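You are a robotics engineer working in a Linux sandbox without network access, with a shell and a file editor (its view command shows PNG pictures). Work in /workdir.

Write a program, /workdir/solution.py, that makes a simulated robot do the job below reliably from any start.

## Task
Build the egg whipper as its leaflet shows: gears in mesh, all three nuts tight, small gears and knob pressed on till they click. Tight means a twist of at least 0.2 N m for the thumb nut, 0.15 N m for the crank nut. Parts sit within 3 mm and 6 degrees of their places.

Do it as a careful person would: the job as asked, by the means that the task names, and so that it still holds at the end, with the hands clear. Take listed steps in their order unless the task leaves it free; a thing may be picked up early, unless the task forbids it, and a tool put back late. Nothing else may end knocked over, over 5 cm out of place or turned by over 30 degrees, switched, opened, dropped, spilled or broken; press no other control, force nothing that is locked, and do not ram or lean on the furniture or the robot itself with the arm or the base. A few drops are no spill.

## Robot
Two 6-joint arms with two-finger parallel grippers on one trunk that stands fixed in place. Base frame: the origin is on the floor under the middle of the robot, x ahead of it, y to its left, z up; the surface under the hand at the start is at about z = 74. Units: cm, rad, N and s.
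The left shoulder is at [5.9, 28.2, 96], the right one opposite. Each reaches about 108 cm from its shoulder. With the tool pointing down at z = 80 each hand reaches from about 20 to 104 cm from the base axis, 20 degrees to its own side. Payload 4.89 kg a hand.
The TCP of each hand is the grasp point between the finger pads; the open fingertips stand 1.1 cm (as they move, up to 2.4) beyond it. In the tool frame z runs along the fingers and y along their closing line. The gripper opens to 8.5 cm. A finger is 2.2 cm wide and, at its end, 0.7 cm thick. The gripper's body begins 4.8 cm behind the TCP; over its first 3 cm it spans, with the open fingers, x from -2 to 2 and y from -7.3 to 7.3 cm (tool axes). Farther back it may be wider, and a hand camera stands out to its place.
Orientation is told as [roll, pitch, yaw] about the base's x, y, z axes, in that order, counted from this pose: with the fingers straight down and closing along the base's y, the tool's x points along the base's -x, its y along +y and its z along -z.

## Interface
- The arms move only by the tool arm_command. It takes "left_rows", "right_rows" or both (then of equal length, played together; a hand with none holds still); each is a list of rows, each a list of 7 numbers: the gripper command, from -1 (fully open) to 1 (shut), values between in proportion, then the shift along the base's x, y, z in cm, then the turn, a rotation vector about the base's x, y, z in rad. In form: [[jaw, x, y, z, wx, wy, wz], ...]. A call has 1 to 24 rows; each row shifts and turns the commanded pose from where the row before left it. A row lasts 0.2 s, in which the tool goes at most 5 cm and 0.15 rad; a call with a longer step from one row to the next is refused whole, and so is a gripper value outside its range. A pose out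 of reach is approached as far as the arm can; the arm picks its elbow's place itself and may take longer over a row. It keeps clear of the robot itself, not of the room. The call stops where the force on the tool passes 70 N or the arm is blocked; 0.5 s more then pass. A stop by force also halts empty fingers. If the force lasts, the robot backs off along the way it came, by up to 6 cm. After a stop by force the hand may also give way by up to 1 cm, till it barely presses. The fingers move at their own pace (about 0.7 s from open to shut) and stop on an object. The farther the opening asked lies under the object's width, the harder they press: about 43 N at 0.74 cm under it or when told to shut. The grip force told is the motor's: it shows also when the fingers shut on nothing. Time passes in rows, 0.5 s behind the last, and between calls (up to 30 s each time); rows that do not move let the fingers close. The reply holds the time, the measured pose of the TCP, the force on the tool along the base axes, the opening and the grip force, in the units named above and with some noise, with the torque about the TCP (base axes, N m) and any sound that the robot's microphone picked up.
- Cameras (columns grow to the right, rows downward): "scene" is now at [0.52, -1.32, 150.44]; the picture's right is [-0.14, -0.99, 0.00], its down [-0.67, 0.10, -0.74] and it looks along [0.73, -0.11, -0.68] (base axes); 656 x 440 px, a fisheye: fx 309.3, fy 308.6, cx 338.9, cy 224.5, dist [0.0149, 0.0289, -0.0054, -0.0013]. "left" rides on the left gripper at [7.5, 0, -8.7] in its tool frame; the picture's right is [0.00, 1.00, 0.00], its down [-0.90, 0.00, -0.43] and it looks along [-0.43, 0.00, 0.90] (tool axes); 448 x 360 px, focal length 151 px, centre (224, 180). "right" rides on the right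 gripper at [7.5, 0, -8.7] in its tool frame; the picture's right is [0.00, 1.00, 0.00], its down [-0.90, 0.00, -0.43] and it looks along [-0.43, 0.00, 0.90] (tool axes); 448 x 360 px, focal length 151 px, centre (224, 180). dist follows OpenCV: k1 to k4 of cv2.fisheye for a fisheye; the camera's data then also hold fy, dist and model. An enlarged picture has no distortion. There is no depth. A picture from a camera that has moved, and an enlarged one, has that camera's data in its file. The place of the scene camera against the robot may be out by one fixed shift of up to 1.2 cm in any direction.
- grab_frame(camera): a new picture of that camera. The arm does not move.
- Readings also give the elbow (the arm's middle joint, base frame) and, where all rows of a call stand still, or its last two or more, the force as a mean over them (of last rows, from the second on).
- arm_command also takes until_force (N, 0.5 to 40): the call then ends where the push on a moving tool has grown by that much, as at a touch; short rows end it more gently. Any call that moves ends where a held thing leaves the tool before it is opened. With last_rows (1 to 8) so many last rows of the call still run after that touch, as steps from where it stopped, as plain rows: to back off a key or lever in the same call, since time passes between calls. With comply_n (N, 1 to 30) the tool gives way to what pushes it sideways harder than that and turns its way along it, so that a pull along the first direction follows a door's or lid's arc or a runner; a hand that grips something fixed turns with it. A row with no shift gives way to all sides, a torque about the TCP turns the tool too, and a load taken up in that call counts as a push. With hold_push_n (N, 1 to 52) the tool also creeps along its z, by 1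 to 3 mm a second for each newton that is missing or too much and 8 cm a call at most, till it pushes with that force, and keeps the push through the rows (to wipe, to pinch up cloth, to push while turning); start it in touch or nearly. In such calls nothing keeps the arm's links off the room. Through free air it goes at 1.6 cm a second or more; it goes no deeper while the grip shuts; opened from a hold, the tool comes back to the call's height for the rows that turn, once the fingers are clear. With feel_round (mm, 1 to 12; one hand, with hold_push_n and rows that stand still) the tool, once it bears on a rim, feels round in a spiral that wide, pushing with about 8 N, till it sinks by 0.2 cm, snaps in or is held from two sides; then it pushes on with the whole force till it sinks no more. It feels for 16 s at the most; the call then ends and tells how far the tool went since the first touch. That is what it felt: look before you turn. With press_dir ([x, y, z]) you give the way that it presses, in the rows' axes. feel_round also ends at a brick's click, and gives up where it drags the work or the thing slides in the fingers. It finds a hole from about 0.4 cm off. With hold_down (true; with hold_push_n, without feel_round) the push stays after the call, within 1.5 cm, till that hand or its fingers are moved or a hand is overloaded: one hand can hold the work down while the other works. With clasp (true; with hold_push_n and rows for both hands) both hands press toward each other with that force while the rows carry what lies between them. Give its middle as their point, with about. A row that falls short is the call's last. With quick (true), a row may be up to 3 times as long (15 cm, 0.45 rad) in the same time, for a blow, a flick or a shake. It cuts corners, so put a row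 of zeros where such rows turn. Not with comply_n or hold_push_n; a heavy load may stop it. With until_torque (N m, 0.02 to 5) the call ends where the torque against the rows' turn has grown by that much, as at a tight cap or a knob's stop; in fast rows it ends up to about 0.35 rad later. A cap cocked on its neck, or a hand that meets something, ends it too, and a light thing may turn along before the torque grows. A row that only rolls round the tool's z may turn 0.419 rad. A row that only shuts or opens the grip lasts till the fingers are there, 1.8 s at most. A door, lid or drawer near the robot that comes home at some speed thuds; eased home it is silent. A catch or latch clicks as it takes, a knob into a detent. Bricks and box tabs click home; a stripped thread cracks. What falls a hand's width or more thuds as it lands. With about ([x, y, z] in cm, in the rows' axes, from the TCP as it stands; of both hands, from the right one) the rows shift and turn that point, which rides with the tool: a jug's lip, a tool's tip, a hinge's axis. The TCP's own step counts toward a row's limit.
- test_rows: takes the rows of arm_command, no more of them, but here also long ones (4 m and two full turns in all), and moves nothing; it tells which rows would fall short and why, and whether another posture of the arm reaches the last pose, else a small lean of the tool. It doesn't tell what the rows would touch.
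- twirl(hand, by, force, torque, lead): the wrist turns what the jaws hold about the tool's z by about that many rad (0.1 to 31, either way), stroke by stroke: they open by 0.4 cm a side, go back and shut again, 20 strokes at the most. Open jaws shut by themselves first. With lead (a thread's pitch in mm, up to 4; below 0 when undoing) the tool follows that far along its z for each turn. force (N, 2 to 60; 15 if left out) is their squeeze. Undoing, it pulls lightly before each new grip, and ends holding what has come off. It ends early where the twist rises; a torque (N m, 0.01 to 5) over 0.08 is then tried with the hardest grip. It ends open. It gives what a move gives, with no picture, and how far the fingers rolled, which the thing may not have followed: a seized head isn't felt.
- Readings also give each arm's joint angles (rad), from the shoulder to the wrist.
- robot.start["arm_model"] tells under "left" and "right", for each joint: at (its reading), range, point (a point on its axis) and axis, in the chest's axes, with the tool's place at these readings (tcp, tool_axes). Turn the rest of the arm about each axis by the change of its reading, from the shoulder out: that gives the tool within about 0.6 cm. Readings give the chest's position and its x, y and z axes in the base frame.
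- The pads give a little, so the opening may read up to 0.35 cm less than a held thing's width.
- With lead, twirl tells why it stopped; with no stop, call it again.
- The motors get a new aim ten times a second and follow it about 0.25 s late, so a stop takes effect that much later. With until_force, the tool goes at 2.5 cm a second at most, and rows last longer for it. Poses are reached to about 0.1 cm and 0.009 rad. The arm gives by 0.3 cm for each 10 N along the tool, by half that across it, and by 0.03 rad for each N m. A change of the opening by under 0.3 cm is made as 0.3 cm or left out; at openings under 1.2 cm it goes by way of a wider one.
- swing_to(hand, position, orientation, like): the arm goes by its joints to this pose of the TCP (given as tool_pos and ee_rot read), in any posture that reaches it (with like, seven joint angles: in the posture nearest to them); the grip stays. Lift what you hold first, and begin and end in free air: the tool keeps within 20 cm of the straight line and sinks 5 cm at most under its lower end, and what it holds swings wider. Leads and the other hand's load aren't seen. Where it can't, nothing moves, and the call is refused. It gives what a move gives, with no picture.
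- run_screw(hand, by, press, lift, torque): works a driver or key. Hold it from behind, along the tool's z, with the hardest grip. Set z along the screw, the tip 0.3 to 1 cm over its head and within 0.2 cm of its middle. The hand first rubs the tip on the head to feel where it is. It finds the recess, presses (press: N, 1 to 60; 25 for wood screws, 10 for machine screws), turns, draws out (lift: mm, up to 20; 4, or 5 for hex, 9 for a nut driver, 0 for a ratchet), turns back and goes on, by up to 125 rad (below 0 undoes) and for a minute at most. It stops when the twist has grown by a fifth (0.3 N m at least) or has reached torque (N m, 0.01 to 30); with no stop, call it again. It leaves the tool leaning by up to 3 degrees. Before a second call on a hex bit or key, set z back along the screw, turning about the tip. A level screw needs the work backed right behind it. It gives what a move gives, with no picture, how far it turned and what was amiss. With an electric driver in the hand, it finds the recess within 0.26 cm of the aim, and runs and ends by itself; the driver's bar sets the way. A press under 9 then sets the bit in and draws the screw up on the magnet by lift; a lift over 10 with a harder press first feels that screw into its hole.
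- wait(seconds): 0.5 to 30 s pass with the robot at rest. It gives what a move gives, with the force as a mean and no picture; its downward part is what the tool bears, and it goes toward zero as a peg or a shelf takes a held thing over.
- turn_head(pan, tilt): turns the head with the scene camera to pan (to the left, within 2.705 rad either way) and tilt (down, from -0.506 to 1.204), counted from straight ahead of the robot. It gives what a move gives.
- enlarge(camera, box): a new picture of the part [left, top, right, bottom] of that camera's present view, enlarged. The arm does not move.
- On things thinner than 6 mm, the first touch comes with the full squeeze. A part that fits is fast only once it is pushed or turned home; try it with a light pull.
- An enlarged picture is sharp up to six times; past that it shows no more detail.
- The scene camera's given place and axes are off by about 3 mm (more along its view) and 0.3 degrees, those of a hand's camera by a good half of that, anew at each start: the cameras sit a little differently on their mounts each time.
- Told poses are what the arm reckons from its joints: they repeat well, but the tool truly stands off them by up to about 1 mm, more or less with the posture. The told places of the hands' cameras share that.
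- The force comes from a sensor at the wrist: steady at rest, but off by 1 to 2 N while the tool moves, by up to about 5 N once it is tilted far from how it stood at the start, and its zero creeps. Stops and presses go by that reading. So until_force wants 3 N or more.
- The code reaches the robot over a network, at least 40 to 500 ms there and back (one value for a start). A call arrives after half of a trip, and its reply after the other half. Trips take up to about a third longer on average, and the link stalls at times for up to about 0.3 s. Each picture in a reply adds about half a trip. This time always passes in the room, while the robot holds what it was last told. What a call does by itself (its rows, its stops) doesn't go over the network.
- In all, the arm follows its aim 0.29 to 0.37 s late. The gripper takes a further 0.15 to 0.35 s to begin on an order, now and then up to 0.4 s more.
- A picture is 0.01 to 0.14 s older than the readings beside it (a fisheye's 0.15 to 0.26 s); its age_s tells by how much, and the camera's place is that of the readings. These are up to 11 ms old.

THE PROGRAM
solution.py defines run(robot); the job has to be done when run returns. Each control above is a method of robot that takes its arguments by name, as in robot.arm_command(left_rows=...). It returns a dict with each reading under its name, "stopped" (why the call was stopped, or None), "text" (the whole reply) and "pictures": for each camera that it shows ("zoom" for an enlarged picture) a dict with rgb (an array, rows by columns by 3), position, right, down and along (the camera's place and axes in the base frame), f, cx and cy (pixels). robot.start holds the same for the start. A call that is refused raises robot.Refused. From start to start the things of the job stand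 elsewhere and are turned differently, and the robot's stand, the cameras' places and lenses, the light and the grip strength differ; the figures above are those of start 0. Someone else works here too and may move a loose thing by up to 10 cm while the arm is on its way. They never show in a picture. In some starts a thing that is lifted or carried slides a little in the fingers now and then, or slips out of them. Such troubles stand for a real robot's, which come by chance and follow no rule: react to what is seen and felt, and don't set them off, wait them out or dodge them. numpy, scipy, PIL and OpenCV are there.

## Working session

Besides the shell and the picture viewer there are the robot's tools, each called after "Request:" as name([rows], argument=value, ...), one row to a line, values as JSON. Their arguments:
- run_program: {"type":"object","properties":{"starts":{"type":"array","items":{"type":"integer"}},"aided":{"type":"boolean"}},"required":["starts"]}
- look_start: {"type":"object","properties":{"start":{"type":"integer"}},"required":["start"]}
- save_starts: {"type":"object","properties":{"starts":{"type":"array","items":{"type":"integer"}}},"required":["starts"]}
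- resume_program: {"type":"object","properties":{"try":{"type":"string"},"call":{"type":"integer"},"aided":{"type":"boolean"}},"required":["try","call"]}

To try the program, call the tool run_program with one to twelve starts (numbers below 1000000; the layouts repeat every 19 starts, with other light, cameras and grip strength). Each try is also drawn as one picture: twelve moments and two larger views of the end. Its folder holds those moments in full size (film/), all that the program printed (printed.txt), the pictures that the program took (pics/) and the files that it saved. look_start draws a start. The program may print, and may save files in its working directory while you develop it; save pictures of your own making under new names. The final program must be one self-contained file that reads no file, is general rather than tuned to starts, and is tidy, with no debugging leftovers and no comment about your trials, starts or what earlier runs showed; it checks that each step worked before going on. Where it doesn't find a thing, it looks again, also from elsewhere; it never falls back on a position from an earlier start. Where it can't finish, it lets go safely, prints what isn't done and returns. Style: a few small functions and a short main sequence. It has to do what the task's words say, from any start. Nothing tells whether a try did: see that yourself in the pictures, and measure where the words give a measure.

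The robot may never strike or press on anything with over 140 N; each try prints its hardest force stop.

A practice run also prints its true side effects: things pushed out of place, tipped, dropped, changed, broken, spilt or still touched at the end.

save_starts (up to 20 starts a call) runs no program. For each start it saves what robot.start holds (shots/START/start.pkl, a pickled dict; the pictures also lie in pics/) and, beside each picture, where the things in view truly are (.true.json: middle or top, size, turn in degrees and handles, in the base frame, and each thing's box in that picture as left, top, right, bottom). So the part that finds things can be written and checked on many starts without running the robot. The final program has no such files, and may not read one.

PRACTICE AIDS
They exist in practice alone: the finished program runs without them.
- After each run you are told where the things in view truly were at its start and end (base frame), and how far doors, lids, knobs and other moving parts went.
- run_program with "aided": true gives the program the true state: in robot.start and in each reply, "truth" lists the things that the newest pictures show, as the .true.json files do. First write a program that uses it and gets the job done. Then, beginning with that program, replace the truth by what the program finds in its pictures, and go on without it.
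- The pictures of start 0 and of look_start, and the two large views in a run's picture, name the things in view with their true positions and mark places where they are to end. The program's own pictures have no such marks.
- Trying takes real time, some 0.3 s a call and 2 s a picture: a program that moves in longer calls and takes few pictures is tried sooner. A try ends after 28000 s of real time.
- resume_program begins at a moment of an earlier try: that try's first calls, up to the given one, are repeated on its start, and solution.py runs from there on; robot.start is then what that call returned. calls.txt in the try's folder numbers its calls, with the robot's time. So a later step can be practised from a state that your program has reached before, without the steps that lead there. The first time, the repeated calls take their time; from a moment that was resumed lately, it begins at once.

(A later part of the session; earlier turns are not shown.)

```bash
cd /workdir && cat src/30_vision.py src/40_arm.py
```

```text
# ---------------------------------------------------------------- vision

class View:
    """A pinhole picture with its camera; for a hand's camera also the tool's pose and the camera's true seat."""

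    def __init__(self, picture, tool=shift(), mount=shift(), gripper=()):
        self.rgb = cv2.GaussianBlur(picture["rgb"].astype("f4"), (0, 0), 0.8)
        self.tool, self.gripper = tool, [(gripper, tool)] if gripper else []
        correction = tool @ mount @ inv(tool)
        self.eye = moved(correction, array([picture["position"]]))[0].astype("f4")
        self.axes = unit(turned(correction, array([picture["right"], picture["down"], picture["along"]]))).astype("f4")
        self.focal, self.centre = float(picture["f"]), array([picture["cx"], picture["cy"]], "f4") - 0.5
        self.open = np.ones(self.rgb.shape[:2], "f4")
        self.cache = {}

    def project(self, points):
        seen = (points - self.eye) @ self.axes.T
        return self.centre + self.focal * seen[..., :2] / seen[..., 2:].clip(0.5)

    def shows(self, pixels):
        return (pixels > 3).all(-1) & (pixels < array(self.rgb.shape[1::-1]) - 4).all(-1)

    def scale(self, point):
        """Pixels to the centimetre at this point."""
        return self.focal / max((point - self.eye) @ self.axes[2], 1.0)

    def outline(self, edges):
        """Where edges lie in the picture, their normals there, and whether they face the camera."""
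        back = unit(self.eye - edges[..., :3])
        aside = np.cross(edges[..., 3:6], back)
        points = edges[..., :3] + edges[..., 9:] * unit(aside)
        pixels = self.project(points)
        along = unit(self.project(points + 0.02 * edges[..., 3:6]) - pixels)
        faces = ((edges[..., 6:9] * back).sum(-1) >= 0) & (norm(aside, axis=-1) > 0.2)
        return pixels, along[..., ::-1] * array([-1, 1], "f4"), faces & self.shows(pixels)

    def likeness(self, colour):
        """How like this colour each pixel is, from 0 to 1."""
        if "tint" not in self.cache:
            self.cache["tint"] = against_table(self)
        if colour not in self.cache:
            low, high = array(COLOURS[colour], "f4")
            off = (self.cache["tint"] - self.cache["tint"].clip(low, high)) / array([0.15, 0.06, 0.06], "f4")
            self.cache[colour] = np.exp(-0.5 * (off * off).sum(2)) * self.open
        return self.cache[colour]

    def cover(self, blocks, frame):
        """Rule out the part of the picture where a known body shows."""
        for x, y, half_x, half_y, corner, bottom, top in blocks:
            rims = [frame_edges(half_x + 0.4, half_y + 0.4, z, x, y, corner + 0.4)[:, :3] for z in (bottom, top)]
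            hull = cv2.convexHull(self.project(moved(frame, np.vstack(rims))).clip(-9999, 9999).astype("i4"))
            cv2.fillConvexPoly(self.open, hull, 0)
        self.cache = {key: value for key, value in self.cache.items() if key not in COLOURS}

    def grain(self, blur):
        """How strong an edge is at each pixel, and its direction as a doubled angle."""
        blur = 2.0 ** round(np.log2(max(blur, 1)))
        if "grain" not in self.cache:
            dx, dy = cv2.Sobel(self.rgb, -1, 1, 0), cv2.Sobel(self.rgb, -1, 0, 1)
            xx, yy, xy = (dx * dx).sum(2), (dy * dy).sum(2), (dx * dy).sum(2)
            faint = (0.3 * self.rgb.mean(2) + 12) ** 2
            self.cache["grain"] = np.dstack([xx - yy, 2 * xy]) / (xx + yy + faint)[..., None]
        if blur not in self.cache:
            self.cache[blur] = cv2.GaussianBlur(self.cache["grain"], (0, 0), blur) * float(np.hypot(1, blur / 2))
        return self.cache[blur]


def sample(image, pixels):
    flat = pixels.reshape(-1, 2).astype("f4")
    padded = np.r_[flat, np.zeros((-len(flat) % 1024, 2), "f4")].reshape(-1, 1024, 2)
    values = cv2.remap(image, padded, None, cv2.INTER_LINEAR)
    return values.reshape(-1, *image.shape[2:])[:len(flat)].reshape(pixels.shape[:-1] + image.shape[2:])


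def mosaic(pictures, focal=1200.0):
    """One evenly exposed picture from overlapping enlargements of the same view."""
    corners = array([(array([[0, 0], p["rgb"].shape[1::-1]]) - [p["cx"], p["cy"]]) * focal / p["f"] for p in pictures])
    low = corners.min((0, 1))
    size = (corners.max((0, 1)) - low).astype(int)
    canvas = np.zeros((size[1], size[0], 3), "f4")
    for picture, corner in zip(pictures, corners):
        zoom = focal / picture["f"]
        left, top = corner[0] - low + (zoom - 1) / 2
        solid = np.dstack([picture["rgb"] + 1.0, np.ones(picture["rgb"].shape[:2])]).astype("f4")
        layer = cv2.warpAffine(solid, array([[zoom, 0, left], [0, zoom, top]]), tuple(size))
        new, old = layer[..., 3] > 0.999, canvas[..., 0] > 0
        gain = np.median(canvas[new & old] / layer[new & old, :3], 0) if (new & old).any() else 1
        canvas[new & ~old] = gain * layer[new & ~old, :3]
    return dict(pictures[0], rgb=canvas, f=focal, cx=-low[0], cy=-low[1])


def tint(rgb):
    light = np.log(rgb + 8)
    return np.stack([light.mean(-1), light[..., 0] - light[..., 1], light[..., 2] - light[..., 1]], -1)


def against_table(view):
    """Each pixel's tint less that of the bare table around it."""
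    tints = tint(view.rgb)
    small = cv2.resize(tints, None, fx=1 / 8, fy=1 / 8, interpolation=cv2.INTER_AREA)
    table = np.median(small[norm(small[..., 1:] - WOOD, axis=2) < 0.13], 0)
    bare = ((abs(small - table) < (0.7, 0.1, 0.12)).all(2) * 1.0)[..., None]
    blur = 0.4 * view.focal / (view.eye[2] - TABLE)
    near = cv2.GaussianBlur(np.dstack([bare * small, bare]), (0, 0), blur)
    ground = (near[..., :3] + 0.01 * table) / (near[..., 3:] + 0.01)
    return tints - cv2.resize(ground.astype("f4"), tints.shape[1::-1])


def colour_score(view, kind, frame, places):
    """How well the picture's colours bear out the pose when it is shifted by each of the places."""
    def shown(colour, points):
        return sample(view.likeness(colour), view.project((points + places[..., None, :]).astype("f4")))

    (colour, spots), *others = kind.spots.items()
    around = moved(frame, kind.middle[None]) + ring(kind.span + 2.0, 0, count=8)[:, :3]
    score = shown(colour, moved(frame, spots)).mean(-1)
    if colour not in ("wood", "brass"):
        score = score * (1.3 - shown(colour, around).mean(-1)).clip(max=1)
    for colour, spots in others:
        score = score * (0.5 + 0.5 * shown(colour, moved(frame, spots)).mean(-1))
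    return score


def edge_score(view, edges, poses, step):
    """How well the picture's edges bear out each of the poses, if these lie about a step apart."""
    pixels, normal, shown = view.outline(placed(poses.astype("f4"), edges.astype("f4")))
    grain = sample(view.grain(0.5 * step * view.scale(poses[0, :3, 3])), pixels)
    agree = grain[..., 0] * (normal[..., 0] ** 2 - normal[..., 1] ** 2) + grain[..., 1] * 2 * normal.prod(-1)
    return (agree * shown * sample(view.open, pixels)).sum(-1) / np.maximum(shown.sum(-1), 0.5 * len(edges))


def thinned(rows, count):
    return rows[np.unique(np.linspace(0, len(rows) - 1, count).astype(int))]


def climb(rate, spread, size, draws=120, finest=0.06):
    """The best-rated small change of a pose, with its rating; spread says how far to look in each of six ways."""
    dice, change = np.random.default_rng(0), np.zeros(6)
    while True:
        step = max(spread[:3].max(), 0.6 * size * spread[3:].max()) / 2
        changes = change + np.r_[np.zeros((1, 6)), dice.uniform(-1, 1, (draws, 6)) * spread]
        rates = rate(changes, step)
        change, spread = changes[rates.argmax()], 0.6 * spread
        if step < finest:
            return rates.max(), change


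def table_extent(view):
    """The lowest and highest x and y of the wooden top that the arms can work on."""
    xs, ys = np.arange(27, 130, 0.5), np.arange(-58, 70, 0.5)
    wood = sample(view.likeness("wood"), view.project(grid(xs, ys, [TABLE]))).reshape(len(xs), -1) > 0.5
    far = xs[np.argmax((wood[:, ys < 44].mean(1) < 0.2) & (xs > 98) | (xs == xs[-1]))]
    return array([[xs[0], ys[0]], [far, ys[wood[xs < far].mean(0) > 0.65].max()]])


def distinct(rated, count, apart):
    """The best of the rated poses, leaving out those that nearly repeat a better one."""
    rates, poses = array([rate for rate, _ in rated]), array([frame for _, frame in rated])
    kept = []
    while len(kept) < count and (rates > 0).any():
        best = rates.argmax()
        kept.append(rated[best])
        rates[(norm(poses[:, :3, 3] - poses[best, :3, 3], axis=1) < apart)
              & (norm(poses[:, :3, :3] - poses[best, :3, :3], axis=(1, 2)) < 1.0)] = 0
    return kept


def candidates(view, kind, area, count=6, rests=None):
    """Where on the table things of this kind seem to lie: (score, pose), the likeliest first."""
    step, size = kind.step, kind.span
    places = grid(*(np.arange(low, high, step) for low, high in area.T), [TABLE])
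    places = places[view.shows(view.project(places + kind.middle * UP))]
    seeds = []
    for rest in rests or kind.rests:
        period = kind.period if rest[2, 2] > 0.5 else 2 * pi
        yaws = np.arange(-period / 2, period / 2, 1.5 * step / size) if period else [0.0]
        for frame in spin(yaws) @ rest:
            colours = colour_score(view, kind, frame, places)
            best = np.argsort(-colours)[:max(2500, 40000 // len(yaws))]
            best = best[colours[best] > 0.3]
            if len(best):
                poses = pose(places[best]) @ frame
                rates = colours[best] * (0.15 + edge_score(view, thinned(kind.edges, 48), poses, step))
                seeds += [(rates[i], poses[i]) for i in np.argsort(-rates)[:400]]
    edges = thinned(kind.edges, 100)

    def improved(frame, spread, *effort):
        def rate(changes, step):
            poses = nudged(frame, changes)
            return colour_score(view, kind, poses, np.zeros(3)) * (0.15 + edge_score(view, edges, poses, step))

        score, change = climb(rate, spread, size, *effort)
        return score, nudged(frame, change)

    spread = array([step, step, 8 * kind.lean, kind.lean, kind.lean, step / size])
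    seeds = [improved(frame, spread, 24, step / 4) for _, frame in distinct(seeds, 6 * count, 2.5 * step)]
    return distinct([improved(frame, spread / 2) for _, frame in distinct(seeds, count, 2.5 * step)], count, 2.5 * step)


def in_sight(eyes, points, bodies):
    """Whether the points can be seen from the eyes past the bodies, which are (blocks, pose) pairs."""
    back = eyes[..., None, :] - points
    starts, free = points + 0.25 * unit(back), np.ones(back.shape[:-1], bool)
    for blocks, frame in bodies:
        start, way = moved(inv(frame), starts), turned(inv(frame), 0.9 * back) + 1e-9
        for one in blocks:
            enter, leave = np.sort((array(one[5:]) - start[..., 2:]) / way[..., 2:]).clip(0, 1).T
            nearest = (((one[:2] - start[..., :2]) * way[..., :2]).sum(-1) / (way[..., :2] ** 2).sum(-1)).T
            shares = [enter + part * (leave - enter) for part in (0.15, 0.5, 0.85)] + [nearest.clip(enter, leave)]
            inside = distance(start + array([share.T for share in shares])[..., None] * way, [one]).min(0)
            free &= inside > -0.02
    return free


def nearest_edges(view, pixels, normal, window):
    """For each pixel, how far along its normal the likeliest edge lies, and that edge's strength."""
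    offsets = np.arange(-2 * window - 1.5, 2 * window + 1.6, 0.5)
    across = pixels[:, None] + offsets[:, None] * normal[:, None]
    profile = sum(sample(view.rgb, across + k * normal[:, None, ::-1] * [1, -1]) for k in (-1.2, 0, 1.2)) / 3
    slope, offsets = norm(profile[:, 2:] - profile[:, :-2], axis=2), offsets[2:-2]
    before, peak, after = slope[:, :-2], slope[:, 1:-1], slope[:, 2:]
    merit = ((peak >= before) & (peak > after) & (peak > 2.5)) * np.sqrt(peak) * np.exp(-0.5 * (offsets / window) ** 2)
    best = np.arange(len(pixels)), merit.argmax(1)
    between = 0.25 * (before - after)[best] / np.minimum(before - 2 * peak + after, -1e-6)[best]
    return offsets[best[1]] + between.clip(-0.5, 0.5), peak[best] * (merit[best] > 0)


def fit(views, edges, where, x, spread, window=0.08):
    """Fit the numbers x so that edges[i] at the pose where(x, views[i]) lie on the edges in that view.

    Returns x and the share of the edges that the least favourable picture bears out.
    """
    spread = np.maximum(spread, 1e-5)
    for shrink in (1, 0.7, 0.5, 0.4, 0.3, 0.3):
        slopes, gaps, weights, widths, ends = [], [], [], [], []
        for view, rows in zip(views, edges):
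            frames = array([where(x + change, view) for change in np.r_[[0 * x], 1e-3 * np.eye(len(x))]])
            pixels, normal, shown = view.outline(placed(frames, rows))
            pixels, normal = pixels[:, shown[0]], normal[0, shown[0]]
            if len(normal):
                width = max(1.5, shrink * window * view.scale(moved(frames[0], rows[shown[0], :3]).mean(0)))
                gap, strength = nearest_edges(view, pixels[0], normal, width)
                slopes += list(((pixels[1:] - pixels[0]) * normal).sum(-1).T / 1e-3)
                gaps, weights, widths = [*gaps, *gap], [*weights, *(strength / 12).clip(max=1)], widths + [width] * len(gap)
            ends.append(len(gaps))
        if len(gaps) < 12:
            return x, 0.0
        slopes, gaps, weights, widths, step = array(slopes), array(gaps), array(weights), array(widths), 0 * x
        for _ in range(6):
            trust = 0.3 * weights / (1 + ((gaps - slopes @ step) / (0.5 * widths)) ** 2) ** 2 * 1.5 / widths
            step = np.linalg.solve(slopes.T @ (slopes * trust[:, None]) + np.diag(spread ** -2),
                                   slopes.T @ (trust * gaps) - x / spread ** 2)
        x = x + step
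    borne_out = (abs(gaps - slopes @ step) < widths) & (weights > 0)
    return x, min(some.sum() / max(len(some), 12) for some in np.split(borne_out, ends[:-1]))


def visible(view, edges, frame, bodies):
    """Those of a thing's edges that neither the bodies nor the gripper hide in this view."""
    rows = placed(frame, edges)
    points = rows[:, :3] + 1.1 * rows[:, 9:] * unit(np.cross(rows[:, 3:6], view.eye - rows[:, :3]))
    return edges[in_sight(view.eye, points, bodies + view.gripper)]


def refine(views, kind, frame, spread, bodies, search=None, axes=shift()):
    """A thing's exact pose, and how well the views bear it out.

    The given pose is trusted to the spread, which counts along and about the axes; the edges
    are looked for as far off as the search.
    """
    def at(x):
        return nudged(frame, turned(axes, x.reshape(-1, 3)).reshape(x.shape))

    def seen(there):
        return [visible(view, kind.edges, there, bodies + [(kind.blocks, there)]) for view in views]

    def rate(xs, step):
        return sum(edge_score(view, thinned(some, 150), at(xs), step) for view, some in zip(views, rows) if len(some))

    rows, spread = seen(frame), array(spread, float)
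    if not any(len(some) for some in rows):
        return frame, 0.0
    _, x = climb(rate, spread if search is None else array(search, float), kind.span, 200, 0.03)
    x, support = fit(views, seen(at(x)), lambda x, view: at(x), x, spread)
    return at(x), support
# ---------------------------------------------------------------- the arms

DOWN = pose(turn=(0, pi, 0))
CAMERA = array([7.5, 0.0, -8.66])
CAMERA_SEAT = pose(CAMERA, (0, -0.4447, 0)) @ spin(pi / 2)
WIDE_OPEN = 8.5


def fingertip(opening):
    """How far the fingertips stand beyond the TCP."""
    return np.interp(opening, [0, 1.2, 2.5, 4.2, 6.4, 8.5], [2.39, 2.43, 2.40, 2.22, 1.78, 1.08])


def finger_blocks(opening):
    tip, half = fingertip(opening), opening / 2
    links = min(4.0, 7.3 - half) / 2
    return [one for side in (-1, 1) for one in (
        block(1.1, 0.42, tip - 3.7, tip, y=side * (half + 0.42)),
        block(1.6, 1.1, tip - 5.8, tip - 3.4, y=side * (half + 1.4)),
        block(2.0, links, tip - 8.0, tip - 5.6, y=side * (half + links)))]


def balls(blocks):
    """Balls that fill the blocks: rows of x, y, z, radius."""
    rows = []
    for x, y, half_x, half_y, corner, bottom, top in blocks:
        halves = array([half_x, half_y, (top - bottom) / 2])
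        radius = min(halves.min(), 4.0) if corner == 0 else min(max(halves.min(), corner / 3), 4.0)
        inner = (halves - radius).clip(0)
        centres = grid(*(np.linspace(-h, h, int(np.ceil(1.3 * h / max(radius, 0.5))) + 1) for h in inner))
        rows.append(np.c_[centres + [x, y, (top + bottom) / 2], np.full(len(centres), radius)])
    return np.vstack(rows)


def gripper_balls(opening):
    return balls(finger_blocks(opening) + [
        block(2.0, 6.0 + 0.16 * opening, -10, -5.6), drum(3.9, -26, -8),
        block(3.0, 1.4, -11.5, -8.0, x=6.3), block(1.6, 2.0, -12, -8.2, x=-4.1)])


class Arm:
    """One arm with its gripper and camera."""

    def __init__(self, robot, side):
        self.robot, self.side, self.sign = robot, side, 1 if side == "left" else -1
        self.shoulder = array([6.0, 42.0 * self.sign, 96.0])
        self.rest = shift(38, 53 * self.sign, 112) @ DOWN
        self.mount, self.jaw = None, -1.0
        self.load, self.hold = None, None    # the thing in the fingers, and its pose in the tool's frame
        self.drift = shift()                 # from the pose in the readings to the steadier one in the pictures
        self.sounds = []
        self.read(robot.start)
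        self.aim = self.tool

    def read(self, reply):
        turn = Rotation.from_euler("xyz", reply[self.side + "_ee_rot"]).as_rotvec()
        self.tool = self.drift @ pose(reply[self.side + "_tool_pos"], turn) @ DOWN
        self.opening, self.force = reply[self.side + "_opening"], array(reply[self.side + "_contact_force"])
        self.moment = array(reply[self.side + "_moment"])
        self.sounds.append(reply.get("heard"))
        return reply

    def wrist(self, tools):
        """The wrist's middle, the axis across the arm's plane, and the axis of the fifth joint."""
        middle = tools[..., :3, 3] - 24.2 * tools[..., :3, 2]
        out = (middle - self.shoulder)[..., :2]
        swing = np.arctan2(out[..., 1], out[..., 0]) + self.sign * np.arcsin(13.6 / norm(out, axis=-1).clip(14))
        across = spin(swing)[..., :3, 1]
        return middle, across, np.cross(tools[..., :3, 2], across)

    def roll(self, tools):
        """The last joint's angle."""
        fifth = self.wrist(tools)[2]
        return np.arctan2((tools[..., :3, 1] * fifth).sum(-1), -(tools[..., :3, 0] * fifth).sum(-1))

    def reaches(self, tools):
        middle, across, fifth = self.wrist(tools)
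        stretch = norm(middle - 10 * unit(fifth) + 13.6 * self.sign * across - self.shoulder, axis=-1)
        return (stretch < 80.7) & (stretch > 24) & (norm(fifth, axis=-1) > 0.4) & (abs(self.roll(tools)) < 2.9)

    def body(self, tools, opening):
        """Balls that stand for the gripper and the wrist: their centres and their radii."""
        hand = gripper_balls(opening)
        middle, across, fifth = self.wrist(tools)
        joints = [middle - back * unit(fifth) + aside * self.sign * across
                  for back, aside in ((-2, 0), (4, 0), (10, 0), (10, 7), (10, 14))]
        return np.concatenate([moved(tools, hand[:, :3]), np.stack(joints, -2)], -2), np.r_[hand[:, 3], [5.0] * 5]

    def between(self, start, end, step=4.0):
        """Poses that lead to the end pose on a straight line, the last joint keeping within its range."""
        rolls = self.roll(array([start, end]))
        count = int(1 + norm((end - start)[:3, 3]) / step)
        while True:
            share = np.arange(count + 1) / count
            poses = start + share[:, None, None] * (end - start)
            z = poses[:, :3, 2] = unit(poses[:, :3, 2])
            back, roll = -unit(self.wrist(poses)[2]), (rolls[0] + share * (rolls[1] - rolls[0]))[:, None]
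            poses[:, :3, 0] = np.cos(roll) * back + np.sin(roll) * np.cross(z, back)
            poses[:, :3, 1] = np.cross(z, poses[:, :3, 0])
            sharpest = norm(turn_of(poses[1:] @ inv(poses[:-1])), axis=1).max() / 0.14
            if sharpest < 1 or count > 200:
                return poses[1:]
            count = int(count * min(sharpest, 3)) + 1

    def follow(self, poses, **options):
        """Play the poses, one a row. Returns the reply; only a stop that the options ask for is no trouble."""
        for first in range(0, len(poses), 24):
            path = np.r_[[self.aim], poses[first:first + 24]]
            rows = np.c_[np.full(len(path) - 1, self.jaw), np.diff(path[:, :3, 3], axis=0), turn_of(path[1:] @ inv(path[:-1]))]
            reply = self.read(self.robot.arm_command(**{self.side + "_rows": rows.tolist()}, **options))
            self.aim = self.tool if reply["stopped"] or "hold_push_n" in options or "comply_n" in options else path[-1]
            if reply["stopped"]:
                if not options:
                    raise Trouble(f"the {self.side} arm stopped: {reply['stopped']}")
                break
        return reply

    def slide(self, way, step=2.0, **options):
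        count = int(1 + norm(way) / step)
        return self.follow(pose(np.outer(np.arange(1, count + 1) / count, way)) @ self.aim, **options)

    def move(self, goal, step=4.0, **options):
        return self.follow(self.between(self.aim, goal, step), **options)

    def lift(self, height, step=2.0, **options):
        return self.slide(height * UP, step, **options)

    def open_to(self, opening):
        self.jaw = float(np.clip(1 - 2 * opening / WIDE_OPEN, -1, 1))
        return self.follow([self.aim])

    def twirl(self, angle, **options):
        reply = self.read(self.robot.twirl(hand=self.side, by=float(angle), **options))
        self.aim, self.jaw = self.tool, 1 - 2 * self.opening / WIDE_OPEN
        return reply

    def holds(self):
        """Whether the fingers stand as far apart as their load is wide."""
        width = GRIPS[self.load.kind].width if self.load else np.inf
        return abs(self.opening - width + 0.1) < 0.45 and self.opening > 0.3 * width

    def look(self, point, radius):
        """An enlarged picture of what lies within the radius of the point."""
        seen = moved(inv(self.tool @ CAMERA_SEAT), point[None])[0]
        middle = (array([224, 180]) + 151.3 * seen[:2] / max(seen[2], 1)).clip(20, [428, 340])
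        half = max(30, 160 * radius / max(seen[2], 1)) * array([1.24, 1])
        box = np.r_[middle - half, middle + half].clip(0, [448, 360, 448, 360])
        picture = self.robot.enlarge(camera=self.side, box=[int(edge) for edge in box])["pictures"]["zoom"]
        axes = Rotation.from_matrix(np.c_[picture["right"], picture["down"], picture["along"]])
        tool = pose(picture["position"], axes.as_rotvec()) @ inv(CAMERA_SEAT)
        self.drift = pose((tool - self.tool)[:3, 3]) @ self.drift
        self.aim = self.tool = tool
        return View(picture, tool, shift() if self.mount is None else self.mount, finger_blocks(self.opening))
```

```bash
cd /workdir && cat src/50_bench.py src/55_finding.py
```

```text
# ---------------------------------------------------------------- the bench and the way over it

TALLEST = 9.5       # of the loose things
TURNING_HAND = [drum(2.9, -1.2, 2.4), drum(4.5, -3.4, -1), drum(7.2, -8, -3.2), drum(9.5, -12, -8),
                drum(6, -18, -12), drum(18, -31, -18)]


@dataclass(eq=False)
class Thing:
    kind: Kind
    pose: np.ndarray
    mounted: bool = False

    @property
    def middle(self):
        return moved(self.pose, self.kind.middle[None])[0]


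class Bench:
    """The robot, and what is known to stand on the table."""

    def __init__(self, robot):
        self.robot, self.things, self.area = robot, [], None
        self.arms = [Arm(robot, "left"), Arm(robot, "right")]
        self.head_mount = shift()

    def all(self, kind, mounted=False):
        return [thing for thing in self.things if thing.kind is kind and thing.mounted == mounted]

    def other(self, arm):
        return self.arms[arm is self.arms[0]]

    def bodies(self, near, reach, skip=None):
        """The solid bodies within reach of the points, but for the thing to skip and what the hands hold."""
        skipped = [skip] + [arm.load for arm in self.arms]
        return [(thing.kind.blocks, thing.pose) for thing in self.things if thing not in skipped
                and norm(near[..., :2] - thing.pose[:2, 3], axis=-1).min() < reach + thing.kind.radius]

    def hiding(self, thing):
        """The bodies that may hide the thing from a hand's camera."""
        held = [(arm.load.kind.blocks, arm.tool @ arm.hold) for arm in self.arms if arm.load not in (None, thing)]
        return self.bodies(thing.pose[:3, 3], thing.kind.radius + 10, thing) + held

    def gaps(self, arm, tools, opening, skip=None, carried=False, floor=0.0):
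        """For each pose of the tool, how far each ball of the arm (and its load) keeps from the room."""
        centres, radii = arm.body(tools, opening)
        if carried and arm.load:
            load = balls(arm.load.kind.blocks)
            centres, radii = np.concatenate([centres, moved(tools @ arm.hold, load[:, :3])], -2), np.r_[radii, load[:, 3]]
        gaps = np.minimum(centres[..., 2] - TABLE - floor, 99 if self.area is None else self.area[1, 0] - centres[..., 0])
        other = self.other(arm)
        for blocks, frame in self.bodies(centres, 8, skip) + ([(TURNING_HAND, other.tool)] if other.load else []):
            gaps = np.minimum(gaps, distance(moved(inv(frame), centres), blocks))
        return gaps - radii

    def clearance(self, arm, tools, floor=0.0):
        return self.gaps(arm, tools, arm.opening, carried=True, floor=floor).min(-1)

    def route(self, arm, goal):
        """The shortest of some plain routes that keeps clear of everything and passes over whatever may lie loose."""
        ends = array([arm.aim, goal])
        inward = unit((arm.shoulder - ends[:, :3, 3]) * [1, 1, 0])
        plans = [ends]
        for height, backs in itertools.product(TABLE + np.arange(13, 44, 3), itertools.product((0, 2.5, 7, 15), repeat=2)):
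            plans.append(np.r_[[ends[0]], pose(array(backs)[:, None] * inward + (height - ends[:, 2:3, 3]).clip(0) * UP) @ ends, [goal]])
        plans.sort(key=lambda plan: norm(np.diff(plan[:, :3, 3], axis=0), axis=1).sum())
        for needed, plan in itertools.product(np.minimum((2.0, 0.6), self.clearance(arm, ends).min() - 0.15), plans):
            if not arm.reaches(plan[1:-1]).all() or self.clearance(arm, plan).min() < needed:
                continue
            legs = [leg for leg in zip(plan, plan[1:]) if norm(leg[1] - leg[0]) > 1e-6] or [ends]
            poses = np.concatenate([arm.between(*leg, step=1.5) for leg in legs])
            away = norm(poses[:, None, :2, 3] - ends[:, :2, 3], axis=2).min(1) > 3.0
            floor = (TALLEST + 0.5 - needed) * away[:, None]
            if arm.reaches(poses[:-1]).all() and self.clearance(arm, poses, floor).min() > needed:
                return np.concatenate([arm.between(*leg) for leg in legs])
        raise Trouble(f"the {arm.side} arm finds no clear way")

    def travel(self, arm, goal):
        if not self.other(arm).load:
            self.park(self.other(arm))
        arm.follow(self.route(arm, goal))

    def park(self, arm):
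        if norm(arm.aim - arm.rest) > 1:
            arm.follow(self.route(arm, arm.rest))

    def vantage(self, arm, tool, points, skip=None):
        """A clear pose near the tool's from which the camera sees the points, as nearly from above as may be."""
        middle = points.mean(0)
        above = (middle - moved(tool, CAMERA[None])[0]) * [1, 1, 0]
        steps = np.arange(-12, 12.1, 2.0)
        tools = pose(grid(steps, steps, [3, 5.5, 8, 10.5, 14, 19]) + above) @ tool
        eyes = moved(tools, CAMERA[None])[:, 0]
        costs = norm(eyes[:, :2] - middle[:2], axis=1) / (eyes[:, 2] - middle[2]).clip(1) + 0.02 * (eyes[:, 2] - middle[2])
        seen = moved(inv(tools @ CAMERA_SEAT), middle[None])[:, 0]
        good = arm.reaches(tools) & (abs(seen[:, :2]) < 0.9 * seen[:, 2:]).all(1)
        good[good] = self.clearance(arm, tools[good], TALLEST - 1) > 1.5 if good.any() else []
        if not good.any():
            raise Trouble(f"the {arm.side} camera cannot get a view")
        tools, eyes, costs = tools[good], eyes[good], costs[good]
        bodies = self.bodies(middle, 12, skip) + [(finger_blocks(arm.opening), tools)]
        if arm.load:
            bodies.append((arm.load.kind.blocks, tools @ arm.hold))
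        return tools[(costs - 2 * in_sight(eyes, points, bodies).mean(-1)).argmin()]
# ---------------------------------------------------------------- finding things

def overview(bench):
    """The whole table from the head's camera, with both arms out of the way."""
    for arm in bench.arms:
        bench.park(arm)
    bench.robot.turn_head(pan=0, tilt=0.8)
    boxes = [[u - 72, v - 72, u + 72, v + 72] for u in (338, 225, 455) for v in (275, 175)]
    pictures = [bench.robot.enlarge(camera="scene", box=box)["pictures"]["zoom"] for box in boxes]
    return View(mosaic(pictures), mount=bench.head_mount)


def survey(view, area):
    """Everything that this view shows on the table."""
    things = []
    for kind in SEARCH_ORDER:
        margin = {RACK: [[0, 0], [0, -12]], EGG_TRAY: [[0, -12], [0, 0]]}.get(kind, 0)
        for frame in likely(view, kind, area + margin)[:1]:
            things.append(Thing(kind, frame))
            view.cover(kind.blocks[kind is RACK:], frame)
    return things


def likely(view, kind, area, count=6):
    return [frame for score, frame in candidates(view, kind, area, count) if score > LEAST_SCORE.get(kind, 0.3)]


def square(centre, half):
    return centre[:2] + array([[-half], [half]])


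def table_views(bench):
    """Views that cover the table, each with the area that it is good for: the head's first, then the hands'."""
    yield overview(bench), bench.area
    for place in grid((86, 62, 38), (14, -12, 40, -38), [TABLE]):
        arm = bench.arms[int(place[1] < 0)]
        tool = pose(place + 26 * UP) @ DOWN
        bench.travel(arm, bench.vantage(arm, tool @ spin(-arm.roll(tool)), place[None]))
        yield arm.look(place, 20), square(place, 19).clip(*bench.area)


def sightings(bench, kind):
    """Things that may be of this kind: those that are known, then those that a new search turns up."""
    yield from bench.all(kind)
    for view, area in table_views(bench):
        for thing in bench.things:
            if thing.mounted or thing.kind in GRIPS:
                view.cover(thing.kind.blocks, thing.pose)
        for frame in likely(view, kind, area)[:2]:
            bench.things.append(Thing(kind, frame))
            yield bench.things[-1]


def find(bench, kind, examine):
    """The first thing of this kind that stands up to a close look, and what that look gave."""
    for thing in sightings(bench, kind):
        result = examine(thing)
        if result:
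            return thing, result
        bench.things.remove(thing)
    raise Trouble(f"the {kind.name} cannot be found")


def calibrate(bench, arm, base):
    """Learn how the hand's camera truly sits, from views of the base at several turns of the wrist."""
    middle, views = base.pose[:3, 3] + 5 * UP, []
    for yaw in (-2.2, -0.7, 0.8, 2.3):
        tool = shift(*middle[:2], TABLE + 24) @ DOWN
        bench.travel(arm, tool @ spin(yaw - arm.roll(tool)))
        views.append(arm.look(middle, 13))
    found = likely(views[0], BASE, square(middle, 4))
    if not found:
        return False
    frame, _ = refine(views, BASE, found[0], (0.5, 0.5, 0.2, 0.003, 0.003, 0.05), [])

    def mount(x):
        return pose(CAMERA + x[6:9], x[9:]) @ pose(-CAMERA)

    edges = [visible(view, BASE.edges, frame, [(BASE.blocks, frame)]) for view in views]
    frame[2, 3] = TABLE
    x, support = fit(views, edges, lambda x, view: view.tool @ inv(view.tool @ mount(x)) @ nudged(frame, x[:6]), np.zeros(12),
                     array([0.5, 0.5, 0.01, 0.002, 0.002, 0.05, 0.3, 0.3, 0.3, 0.006, 0.006, 0.006]), window=0.4)
    if support > 0.6:
        arm.mount, base.pose = mount(x), nudged(frame, x[:6])
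    return support > 0.6


def take_stock(bench):
    """Find the parts, and set all three cameras right by the base."""
    def examine(base):
        seen = base.pose
        return all(calibrate(bench, arm, base) for arm in bench.arms) and list((base.pose - seen)[:2, 3])

    view = overview(bench)
    bench.area = table_extent(view)
    bench.things = survey(view, bench.area)
    base, error = find(bench, BASE, examine)
    base.mounted = True
    if norm(error) < 2.5:
        bench.head_mount = shift(*error)
        for thing in bench.things:
            thing.pose = thing.pose if thing is base else bench.head_mount @ thing.pose


def resting_spread(kind):
    return array([0.2, 0.2, 0.1 + 8 * kind.lean, 0.004 + kind.lean, 0.004 + kind.lean, 0.08])


def inspect(bench, arm, thing, tool):
    """Look down on a loose thing and measure it. Returns the view, or None if the thing is not about there."""
    kind = thing.kind
    bench.travel(arm, bench.vantage(arm, tool, moved(thing.pose, thinned(kind.edges, 16)[:, :3]), thing))
    for reach in (3.0, 12.0):
        wide = arm.look(thing.middle, kind.span + reach + 1)
        for mounted in bench.all(kind, mounted=True):
            wide.cover(kind.blocks, mounted.pose)
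        found = [(score - 0.01 * norm((frame - thing.pose)[:2, 3]), frame)
                 for score, frame in candidates(wide, kind, square(thing.pose[:3, 3], reach + 1), 4)]
        if not found:
            continue
        guess = Thing(kind, max(found, key=lambda one: one[0])[1])
        if norm((guess.pose - thing.pose)[:2, 3]) > 4:
            thing.pose, tool = guess.pose, pose((guess.pose - thing.pose)[:3, 3]) @ tool
            bench.travel(arm, bench.vantage(arm, tool, moved(thing.pose, thinned(kind.edges, 16)[:, :3]), thing))
        view = arm.look(guess.middle, kind.span + 0.7)
        frames = [guess.pose] + ([guess.pose @ pose((0, 0, kind.height), (pi, 0, 0))] if kind is KNOB else [])
        fits = [refine([view], kind, frame, resting_spread(kind), bench.hiding(thing)) for frame in frames]
        frame, support = max(fits, key=lambda one: edge_score(view, kind.edges, one[0][None], 0.05)[0])
        if support > 0.55:
            thing.pose = frame
            return view


def bare_places(bench, radius):
    """Places on the table with room for a thing of this radius, the roomiest first."""
    view = overview(bench)
    xs, ys = np.arange(30, 90, 0.5), np.arange(-50, 50, 0.5)
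    places = grid(xs, ys, [TABLE])
    bare = sample(view.likeness("bare"), view.project(places)) > 0.2
    for blocks, frame in bench.bodies(places, 0):
        bare &= distance(moved(inv(frame), places + 0.5 * UP), [one[:5] + [-99, 99] for one in blocks]) > 0.5
    room = 0.5 * cv2.distanceTransform(np.pad(bare.reshape(len(xs), -1), 1).astype("u1"), cv2.DIST_L2, 5)[1:-1, 1:-1].ravel()
    rated = [(rate, pose(place)) for rate, place in zip(room[room > radius + 1], places[room > radius + 1])]
    return [frame for _, frame in distinct(rated, 16, 6.0)] if rated else []
```

```bash
cd /workdir && cat src/60_hands.py src/70_steps.py
```

```text
# ---------------------------------------------------------------- picking up and putting down

ANY_TURN = spin(np.arange(24) * pi / 12)


def grasps(thing):
    """The poses of the tool that would grip the thing where it lies, one list for each pitch."""
    grip, frame = GRIPS[thing.kind], thing.pose
    if frame[2, 2] > 0.7:
        frames, below = frame @ spin(grip.yaws) @ pose(grip.point, (grip.lean, 0, 0)), grip.below
        if thing.kind.period > pi:
            frames = frame @ pose(grip.point) @ spin(grip.yaws)
    else:
        point = moved(frame, array([grip.point]))[0]
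        frames = pose(point) @ spin(np.arctan2(frame[1, 2], frame[0, 2]) + array(ACROSS))
        below = min(point[2] - TABLE - 0.2, 1.5)
    out = []
    for pitch in grip.pitches:
        sine = np.sin(pitch)
        aside = np.clip(1.4 * sine, -0.45, 0.45)
        depth = (below - (1.1 - abs(aside)) * abs(sine)) / np.cos(pitch)
        out.append(frames @ pose(turn=(0, pitch, 0)) @ DOWN @ shift(aside, 0, depth - fingertip(grip.width)))
    return out


def awkwardness(bench, arm, tools, opening, skip=None):
    """How tight each pose of the tool is for the arm; infinite where it cannot be taken."""
    able = arm.reaches(tools) & arm.reaches(shift(z=6) @ tools) & (tools[:, 2, 2] < -0.45)
    costs, tools = np.full(len(tools), np.inf), tools[able]
    if able.any():
        gaps = bench.gaps(arm, tools, opening, skip)
        tight = np.where(gaps.min(-1) > -0.1, np.log1p(np.exp(-gaps / 0.8).sum(-1)), np.inf)
        costs[able] = tight + 0.03 * arm.roll(tools) ** 2 + 2.5 * abs(1 + tools[:, 2, 2]) ** 0.5
    return costs


def plan_grasp(bench, thing, seats, arms, upright=False):
    """The cost, arm, grasp and seat that suit best both where the thing lies and where it goes; None if none does."""
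    width, plans = GRIPS[thing.kind].width, []
    for arm, tools in itertools.product(arms, grasps(thing)):
        costs = awkwardness(bench, arm, tools, width + 1.3, thing) + 0.04 * abs(tools[:, 1, 3] - arm.shoulder[1])
        costs += 0.1 * norm((tools - arm.aim)[:, :3, :3], axis=(1, 2))
        for i in np.argsort(costs)[:2]:
            there = seats @ inv(thing.pose) @ tools[i]
            if np.isfinite(costs[i]) and not (upright and there[0, 2, 2] > -0.998):
                totals = costs[i] + awkwardness(bench, arm, there, width + 0.8, thing)
                plans.append((totals.min(), arm, tools[i], seats[totals.argmin()]))
    return min((plan for plan in plans if np.isfinite(plan[0])), key=lambda plan: plan[0], default=None)


def best_seat(bench, arm, seats):
    """Of the seats, the one that the arm can best bring its load to."""
    tools = seats @ inv(arm.hold)
    costs = awkwardness(bench, arm, tools, arm.opening + 0.8) + 0.2 * norm((tools - arm.aim)[:, :3, :3], axis=(1, 2))
    if not np.isfinite(costs.min()):
        raise Trouble(f"the {arm.load.kind.name} cannot be brought there as it is held")
    return seats[costs.argmin()]


def feel_down(arm, depth, force=5.0, step=0.3):
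    """Go down by the depth, or until something is touched; returns how much of the way is left."""
    goal = arm.aim[2, 3] - depth
    reply = arm.lift(-depth, step, until_force=force)
    return arm.tool[2, 3] - goal if reply["stopped"] else 0.0


def check_hold(arm, spread=(0.02, 0.02, 0.02, 0.005, 0.01, 0.005)):
    """Measure how the load sits in the fingers; it may have slid."""
    thing, kind = arm.load, arm.load.kind
    if not arm.holds():
        raise Trouble(f"the {kind.name} is not in the fingers")
    thing.pose = arm.tool @ arm.hold
    view = arm.look(thing.middle, kind.span + 1.0)
    before = arm.tool @ arm.hold
    frame, support = refine([view], kind, before, spread, [], np.maximum(spread, (0.15, 0.1, 0.15, 0, 0, 0)), arm.tool)
    if support < 0.65:
        frame, support = max((frame, support), refine([view], kind, before, (0.6, 0.3, 0.8, 0.05, 0.25, 0.1), [], axes=arm.tool),
                             key=lambda one: one[1])
    if support < 0.5:
        raise Trouble(f"the {kind.name} has shifted in the fingers")
    thing.pose, arm.hold = frame, inv(arm.tool) @ frame


def pick(bench, arm, thing, tool, first_view):
    """Take the thing up with the tool at this pose, after a second look at it from just above."""
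    kind, grip = thing.kind, GRIPS[thing.kind]
    hold, above = inv(tool) @ thing.pose, min(kind.height - grip.point[2], 2.0) + grip.below + 0.8
    arm.jaw = 1 - 2 * min(grip.width + 1.4, WIDE_OPEN) / WIDE_OPEN
    bench.travel(arm, shift(z=above + 1) @ tool)
    view = arm.look(thing.middle, kind.span + 0.7)
    frame, support = refine([first_view, view], kind, thing.pose, resting_spread(kind) / 2, bench.hiding(thing))
    if support < 0.55:
        raise Trouble(f"the {kind.name} has moved")
    thing.pose = frame
    arm.move(shift(z=above) @ frame @ inv(hold))
    if feel_down(arm, above, step=0.4) > 0.2:
        arm.lift(above)
        raise Trouble(f"the fingers met something beside the {kind.name}")
    arm.open_to(0)
    arm.load, arm.hold = thing, inv(arm.tool) @ thing.pose
    check_hold(arm, (0.04, 0.15, 0.06, 0.015, 0.01, 0.03))
    arm.lift(3.0, 0.7)


def let_go(arm):
    """Open the fingers and draw them off."""
    thing = arm.load
    thing.pose = arm.tool @ arm.hold
    arm.open_to(GRIPS[thing.kind].width + 1.0)
    arm.load = None
    arm.lift(3.0)
    return thing


def set_down(bench, arm, places):
    """Stand or lay the load on the table at one of these poses."""
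    check_hold(arm)
    place = best_seat(bench, arm, places)
    bench.travel(arm, shift(z=2.0) @ place @ inv(arm.hold))
    check_hold(arm)
    arm.move(shift(z=1.5) @ place @ inv(arm.hold))
    feel_down(arm, 3.0, step=0.2)
    let_go(arm)


def look_over(bench, thing, seats, upright):
    """Inspect the thing with the arm that is likely to take it; returns that arm and its view, or None."""
    plan = plan_grasp(bench, thing, seats, bench.arms, upright) or plan_grasp(bench, thing, thing.pose[None], bench.arms)
    if plan:
        _, arm, tool, _ = plan
    else:
        arm = bench.arms[int(thing.middle[1] < 0)]
        tool = pose(thing.middle, (0, -0.3, 0)) @ DOWN
    arm.jaw = 1 - 2 * min(GRIPS[thing.kind].width + 1.4, WIDE_OPEN) / WIDE_OPEN
    view = inspect(bench, arm, thing, tool)
    return view and (arm, view)


def handier_places(bench, thing, arm, seats, upright):
    """Poses on the table to which this arm can bring the thing, and from which it gets on better."""
    places = array(bare_places(bench, thing.kind.radius + 2.0)).reshape(-1, 4, 4)
    places = places[np.argsort(norm(places[:, :2, 3] - (thing.middle + seats[0, :3, 3])[:2] / 2, axis=1))]
    bench.things.remove(thing)
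    try:
        standing = [place for place in places[:8] if plan_grasp(bench, Thing(thing.kind, place), seats, bench.arms, upright)]
    finally:
        bench.things.append(thing)
    poses = (array(standing[:4]).reshape(-1, 1, 4, 4) @ ANY_TURN).reshape(-1, 4, 4)
    if len(poses) and (thing.pose[2, 2] > 0.7 or plan_grasp(bench, thing, poses, [arm])):
        return poses
    toward = np.arctan2(*(arm.shoulder - thing.middle)[1::-1]) - np.arctan2(*thing.pose[1::-1, 2])
    lying = spin(toward + array([-0.5, 0, 0.5])) @ pose(-thing.middle * [1, 1, 0] - TABLE * UP) @ thing.pose
    return (places[:4, None] @ lying).reshape(-1, 4, 4)


def fetch(bench, kind, seats, upright):
    """Get a thing of this kind into a hand that can take it to one of the seats; returns that arm."""
    for _ in range(4):
        thing, (arm, view) = find(bench, kind, lambda thing: look_over(bench, thing, seats, upright))
        plan = plan_grasp(bench, thing, seats, [arm], upright)
        if plan:
            pick(bench, arm, thing, plan[2], view)
            return arm
        if plan_grasp(bench, thing, seats, [bench.other(arm)], upright):
            continue
        places = handier_places(bench, thing, arm, seats, upright)
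        plan = len(places) and plan_grasp(bench, thing, places, [arm])
        if not plan:
            break
        pick(bench, arm, thing, plan[2], view)
        set_down(bench, arm, places)
    raise Trouble(f"the {kind.name} cannot be gripped where it lies")


def free_hands(bench):
    """After trouble: put down what is still held, and note where anything has fallen."""
    for arm in sorted(bench.arms, key=lambda arm: bool(arm.load)):
        arm.read(bench.robot.wait(seconds=0.5))
        arm.aim = arm.tool
        if arm.load and not arm.holds():
            thing = let_go(arm)
            thing.pose = shift(*thing.pose[:2, 3], TABLE) @ spin(yaw_of(thing.pose)) @ thing.kind.rests[0]
        elif arm.load:
            thing, frame = arm.load, arm.tool @ arm.hold
            if frame[2, 3] < TABLE + 1.5:
                let_go(arm)
                continue
            places = array(bare_places(bench, thing.kind.radius + 2.0)).reshape(-1, 1, 4, 4)
            set_down(bench, arm, (places @ ANY_TURN[::3]).reshape(-1, 4, 4))
# ---------------------------------------------------------------- mounting a part

def remeasure(bench, view, part, spread):
    """Measure a mounted part anew; a plate takes the whole assembly along. Returns whether it showed well."""
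    frame, support = refine([view], part.kind, part.pose, spread, bench.hiding(part))
    if support > 0.5:
        shift_part(bench, part, frame)
    return support > 0.5


def shift_part(bench, part, frame):
    change = frame @ inv(part.pose)
    for thing in bench.things:
        if thing is part or thing.mounted and part.kind in PLATES:
            thing.pose = change @ thing.pose


def measure_assembly(bench, arm):
    """Measure where the whipper stands, by its topmost plate."""
    plate = next(thing for kind in PLATES for thing in bench.all(kind, mounted=True))
    kind, spread = plate.kind, (0.5, 0.5, 0.03, 0.002, 0.002, 0.06)
    if remeasure(bench, arm.look(plate.middle, kind.span), plate, spread):
        return
    view = arm.look(plate.middle, kind.span + 12)
    for _, frame in candidates(view, kind, square(plate.pose[:3, 3], 12), 1, [shift(z=plate.pose[2, 3] - TABLE)]):
        shift_part(bench, plate, shift(*frame[:2, 3], plate.pose[2, 3]) @ spin(yaw_of(frame)))
    raise Trouble("the whipper is not where it was")


def sight(bench, arm, host, tool, marks):
    """Measure the assembly and then the host from above the marks, which are points in its frame."""
    bench.travel(arm, bench.vantage(arm, tool, moved(host.pose, marks)))
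    measure_assembly(bench, arm)
    points = moved(host.pose, marks)
    view = arm.look(points.mean(0), norm(points - points.mean(0), axis=1).max() + 1.2)
    spread = (0.25, 0.25, 0.03, 0.002, 0.002, 0.05 if host.kind is CRANK else 0.002)
    if host.kind is CRANK:
        turn_to_fit(view, host, CRANK.edges, 0.3)
    if not remeasure(bench, view, host, spread):
        raise Trouble(f"the {host.kind.name} does not show well")
    if arm.load.kind is CRANK:
        turn_to_fit(view, host, SQUARE_END, 0.04)


def turn_to_fit(view, thing, edges, blur):
    """Turn a thing about its own axis to where the edges fit the view best."""
    poses = thing.pose @ spin(np.arange(720) * pi / 360)
    thing.pose = poses[edge_score(view, edges, poses, blur).argmax()]


def meshed(bench, arm, seat):
    """The seat, turned so that a gear in the hand meets the gaps of its neighbour."""
    mates = bench.all(SMALL_GEAR, mounted=True)
    if arm.load.kind not in (SMALL_GEAR, LARGE_GEAR) or not mates:
        return seat
    mate, tooth = min(mates, key=lambda gear: norm((gear.pose - seat)[:2, 3])), arm.load.kind.period
    remeasure(bench, arm.look(mate.middle, 3), mate, (0.1, 0.1, 0.03, 0.002, 0.002, 0.27))
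    bearing = np.arctan2(*(seat - mate.pose)[1::-1, 3])
    wanted = bearing + pi + tooth * (0.5 - (yaw_of(mate.pose) - bearing) / mate.kind.period)
    return seat @ spin(wrap(wanted - yaw_of(seat), tooth))


def line_up(arm, goal):
    """Bring the load to the goal by what the camera sees of it, in the smallest steps that the arm can make."""
    for attempt in range(5):
        check_hold(arm)
        turn = turn_of(goal @ inv(arm.load.pose))
        turn = 0.009 * np.round(turn / 0.009) * (abs(turn) > 0.005 + 0.002 * attempt)
        target = nudged(arm.aim, np.r_[0, 0, 0, turn])
        way = (goal - target @ arm.hold)[:3, 3]
        way = 0.1 * np.round(way / 0.1) * (abs(way) > array([0.055, 0.055, 0.2]) + 0.005 * attempt)
        if not (way.any() or turn.any()):
            return
        arm.move(pose(way) @ target, 1.0)


def lower_into(arm, seat, step):
    """Lower the load into its seat, feeling round where it catches; returns whether it got there."""
    def height():
        return (arm.tool @ arm.hold - seat)[2, 3] - step.proud

    feel_down(arm, height() + 0.6, 6.0)
    for _ in range(2):
        if height() > 0.3 and arm.holds():
            arm.follow([arm.aim] * 2, hold_push_n=8, feel_round=3, press_dir=[0, 0, -1])
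    if not arm.holds():
        raise Trouble(f"the {step.kind.name} has left the fingers")
    if -0.5 < height() < 0.3:
        return True
    arm.lift(step.entry + 1 - step.proud - height(), 0.5)
    return False


def insert(bench, arm, step, host):
    """Put the load into its seat on the host, and keep hold of it; returns the seat."""
    for _ in range(3):
        seat = best_seat(bench, arm, step.seats(host))
        sight(bench, arm, host, shift(z=step.entry) @ seat @ inv(arm.hold), step.marks)
        seat = meshed(bench, arm, best_seat(bench, arm, step.seats(host)))
        above = shift(z=step.entry + 1) @ seat
        check_hold(arm)
        bench.travel(arm, above @ inv(arm.hold))
        line_up(arm, above)
        arm.sounds.clear()
        if lower_into(arm, seat, step):
            return seat
    raise Trouble(f"the {step.kind.name} does not go in")


def press(bench, arm):
    """Push the load on until it clicks."""
    for force in (30, 38):
        if "snap" not in arm.sounds:
            feel_down(arm, 1.8, force, 0.15)
    if "snap" not in arm.sounds:
        raise Trouble(f"the {arm.load.kind.name} does not click")


def screw(arm, twist):
    """Run the nut in the fingers down its thread, and tighten it to the twist."""
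    for _ in range(6):
        reply = arm.twirl(31, torque=twist, lead=THREAD_PITCH)
        if reply["stopped"]:
            return
    raise Trouble(f"the {arm.load.kind.name} does not get tight")


def tighten_thumb_nut(bench, arm):
    screw(arm, 0.28)


def tighten_crank_nut(bench, arm):
    """The other hand stands in the crank's way while the nut is tightened; then the crank is turned as in the leaflet."""
    crank, other = bench.all(CRANK, mounted=True)[0], bench.other(arm)
    stop = pose((4.6, 0, 0.5), (0, pi / 3, 0)) @ spin(array(ACROSS)) @ DOWN @ shift(z=-fingertip(0))
    tools = (crank.pose @ ANY_TURN[2:-1, None] @ stop).reshape(-1, 4, 4)
    costs = awkwardness(bench, other, tools, 0) + awkwardness(bench, other, tools @ shift(z=-9), 0)
    costs += 0.1 * abs(tools[:, 1, 3] - 24 * tools[:, 1, 2] - other.shoulder[1])
    if not np.isfinite(costs.min()):
        raise Trouble("the other hand cannot reach the crank")
    tool, other.jaw = tools[costs.argmin()], 1.0
    bench.travel(other, tool @ shift(z=-9))
    other.move(tool, 1.5)
    screw(arm, 0.22)
    other.move(tool @ shift(z=-9), 1.5)
    bench.park(other)
    wanted = yaw_of(bench.all(BASE, mounted=True)[0].pose) + CRANK_BEARING
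    arm.twirl((np.arctan2(*-tool[1::-1, 2]) + 0.35 - wanted - 0.1) % (2 * pi) + 0.1)
    crank.pose = crank.pose @ spin(wanted - yaw_of(crank.pose))


def confirm(bench, arm, thing, seat):
    """See that the part, let go of, sits where it should."""
    view = arm.look(thing.middle, thing.kind.span + 1)
    seat = seat @ spin(wrap(yaw_of(thing.pose) - yaw_of(seat)))
    frame, support = refine([view], thing.kind, seat, (0.2, 0.2, 0.3, 0.02, 0.02, 0.03), bench.hiding(thing))
    if support < 0.5 or norm((frame - seat)[:3, 3]) > 0.45:
        raise Trouble(f"the {thing.kind.name} does not sit in its place")
    thing.pose, thing.mounted = shift(*frame[:2, 3], seat[2, 3]) @ spin(yaw_of(frame)), True


# ---------------------------------------------------------------- the leaflet's steps

@dataclass
class Step:
    kind: Kind
    host: Kind                   # what it goes on
    place: tuple                 # where it ends, in the host's frame
    entry: float                 # how far above that place it first meets the host
    marks: np.ndarray            # the points of the host that it has to find its way over or into
    proud: float = 0.0           # how far above its place it comes to rest by itself
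    finish: object = None        # what takes it the rest of the way
    which: int = 0               # which of the hosts

    def seats(self, host):
        turns = {DECK: ANY_TURN[:1], BRIDGE: ANY_TURN[:1], CRANK: ANY_TURN[::6]}.get(self.kind, ANY_TURN)
        return host.pose @ shift(*self.place) @ turns


def rim(radius, z, *places):
    return np.vstack([ring(radius, z, *at, count=8)[:, :3] for at in places or [(0, 0)]])


THREAD_PITCH = 1.25              # mm
CRANK_BEARING = 3.4              # on the base: over its foot, and away from the funnel
STEPS = [
    Step(BOWL, BASE, (0, 0, 1.6), 12.8, rim(6, 2.3)),
    Step(DECK, BASE, (0, 0, 9.2), 5.2, rim(0.35, 14.4, *POSTS)),
    *(Step(BEATER, DECK, (*at, -5.95), 6.5, rim(1.54, 0.5, at)) for at in BEATER_HOLES),
    *(Step(SMALL_GEAR, BEATER, (0, 0, 7.3), 1.2, rim(1.3, 7.4), 0.1, press, which) for which in (0, 1)),
    Step(LARGE_GEAR, DECK, (*SHAFT, 0.5), 2.4, np.r_[rim(0.4, 2.1, SHAFT), rim(0.8, 0.5, FUNNEL_HOLE)]),
    *(Step(SLEEVE, BASE, (*at, 9.7), 4.7, rim(0.35, 14.4, at)) for at in POSTS),
    Step(BRIDGE, BASE, (0, 0, 12.4), 6.4, rim(0.35, 14.4, *POSTS)),
    *(Step(THUMB_NUT, BASE, (*at, 13.2), 1.2, rim(0.35, 14.4, at), 0.77, tighten_thumb_nut) for at in POSTS),
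    Step(CRANK, LARGE_GEAR, (0, 0, 7.04), 2.05, rim(0.6, 8.0)),
    Step(CRANK_NUT, LARGE_GEAR, (0, 0, 8.04), 1.05, rim(0.3, 9.1), 0.6, tighten_crank_nut),
    Step(KNOB, CRANK, (*CRANK_PIN, 1.0), 1.45, rim(5.55, 2.45), 0.1, press),
    Step(FUNNEL, BRIDGE, (*FUNNEL_HOLE, -3.5), 4.3, rim(0.85, 0.8, FUNNEL_HOLE)),
    Step(STRAINER, FUNNEL, (0, 0, 5.8), 0.9, rim(2.6, 6.7))]


def mount(bench, step):
    host = bench.all(step.host, mounted=True)[step.which]
    arm = fetch(bench, step.kind, step.seats(host), upright=bool(step.finish))
    seat = insert(bench, arm, step, host)
    if step.finish:
        step.finish(bench, arm)
    confirm(bench, arm, let_go(arm), seat)


def persist(bench, action, *details):
    """Do the action; after trouble, free the hands and try again."""
    for tries_left in reversed(range(4)):
        try:
            return action(bench, *details)
        except (Trouble, bench.robot.Refused) as trouble:
            print(f"Trouble: {trouble}.")
            free_hands(bench)
            if not tries_left:
                raise


def run(robot):
    bench, to_do = Bench(robot), list(STEPS)
    try:
        take_stock(bench)
        while to_do:
            persist(bench, mount, to_do[0])
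            to_do.pop(0)
        print("The egg whipper is built.")
    except (Trouble, robot.Refused) as trouble:
        print(f"Stopped: {trouble}. Not mounted: {', '.join(step.kind.name for step in to_do)}.")
    for arm in bench.arms:
        bench.park(arm)
```

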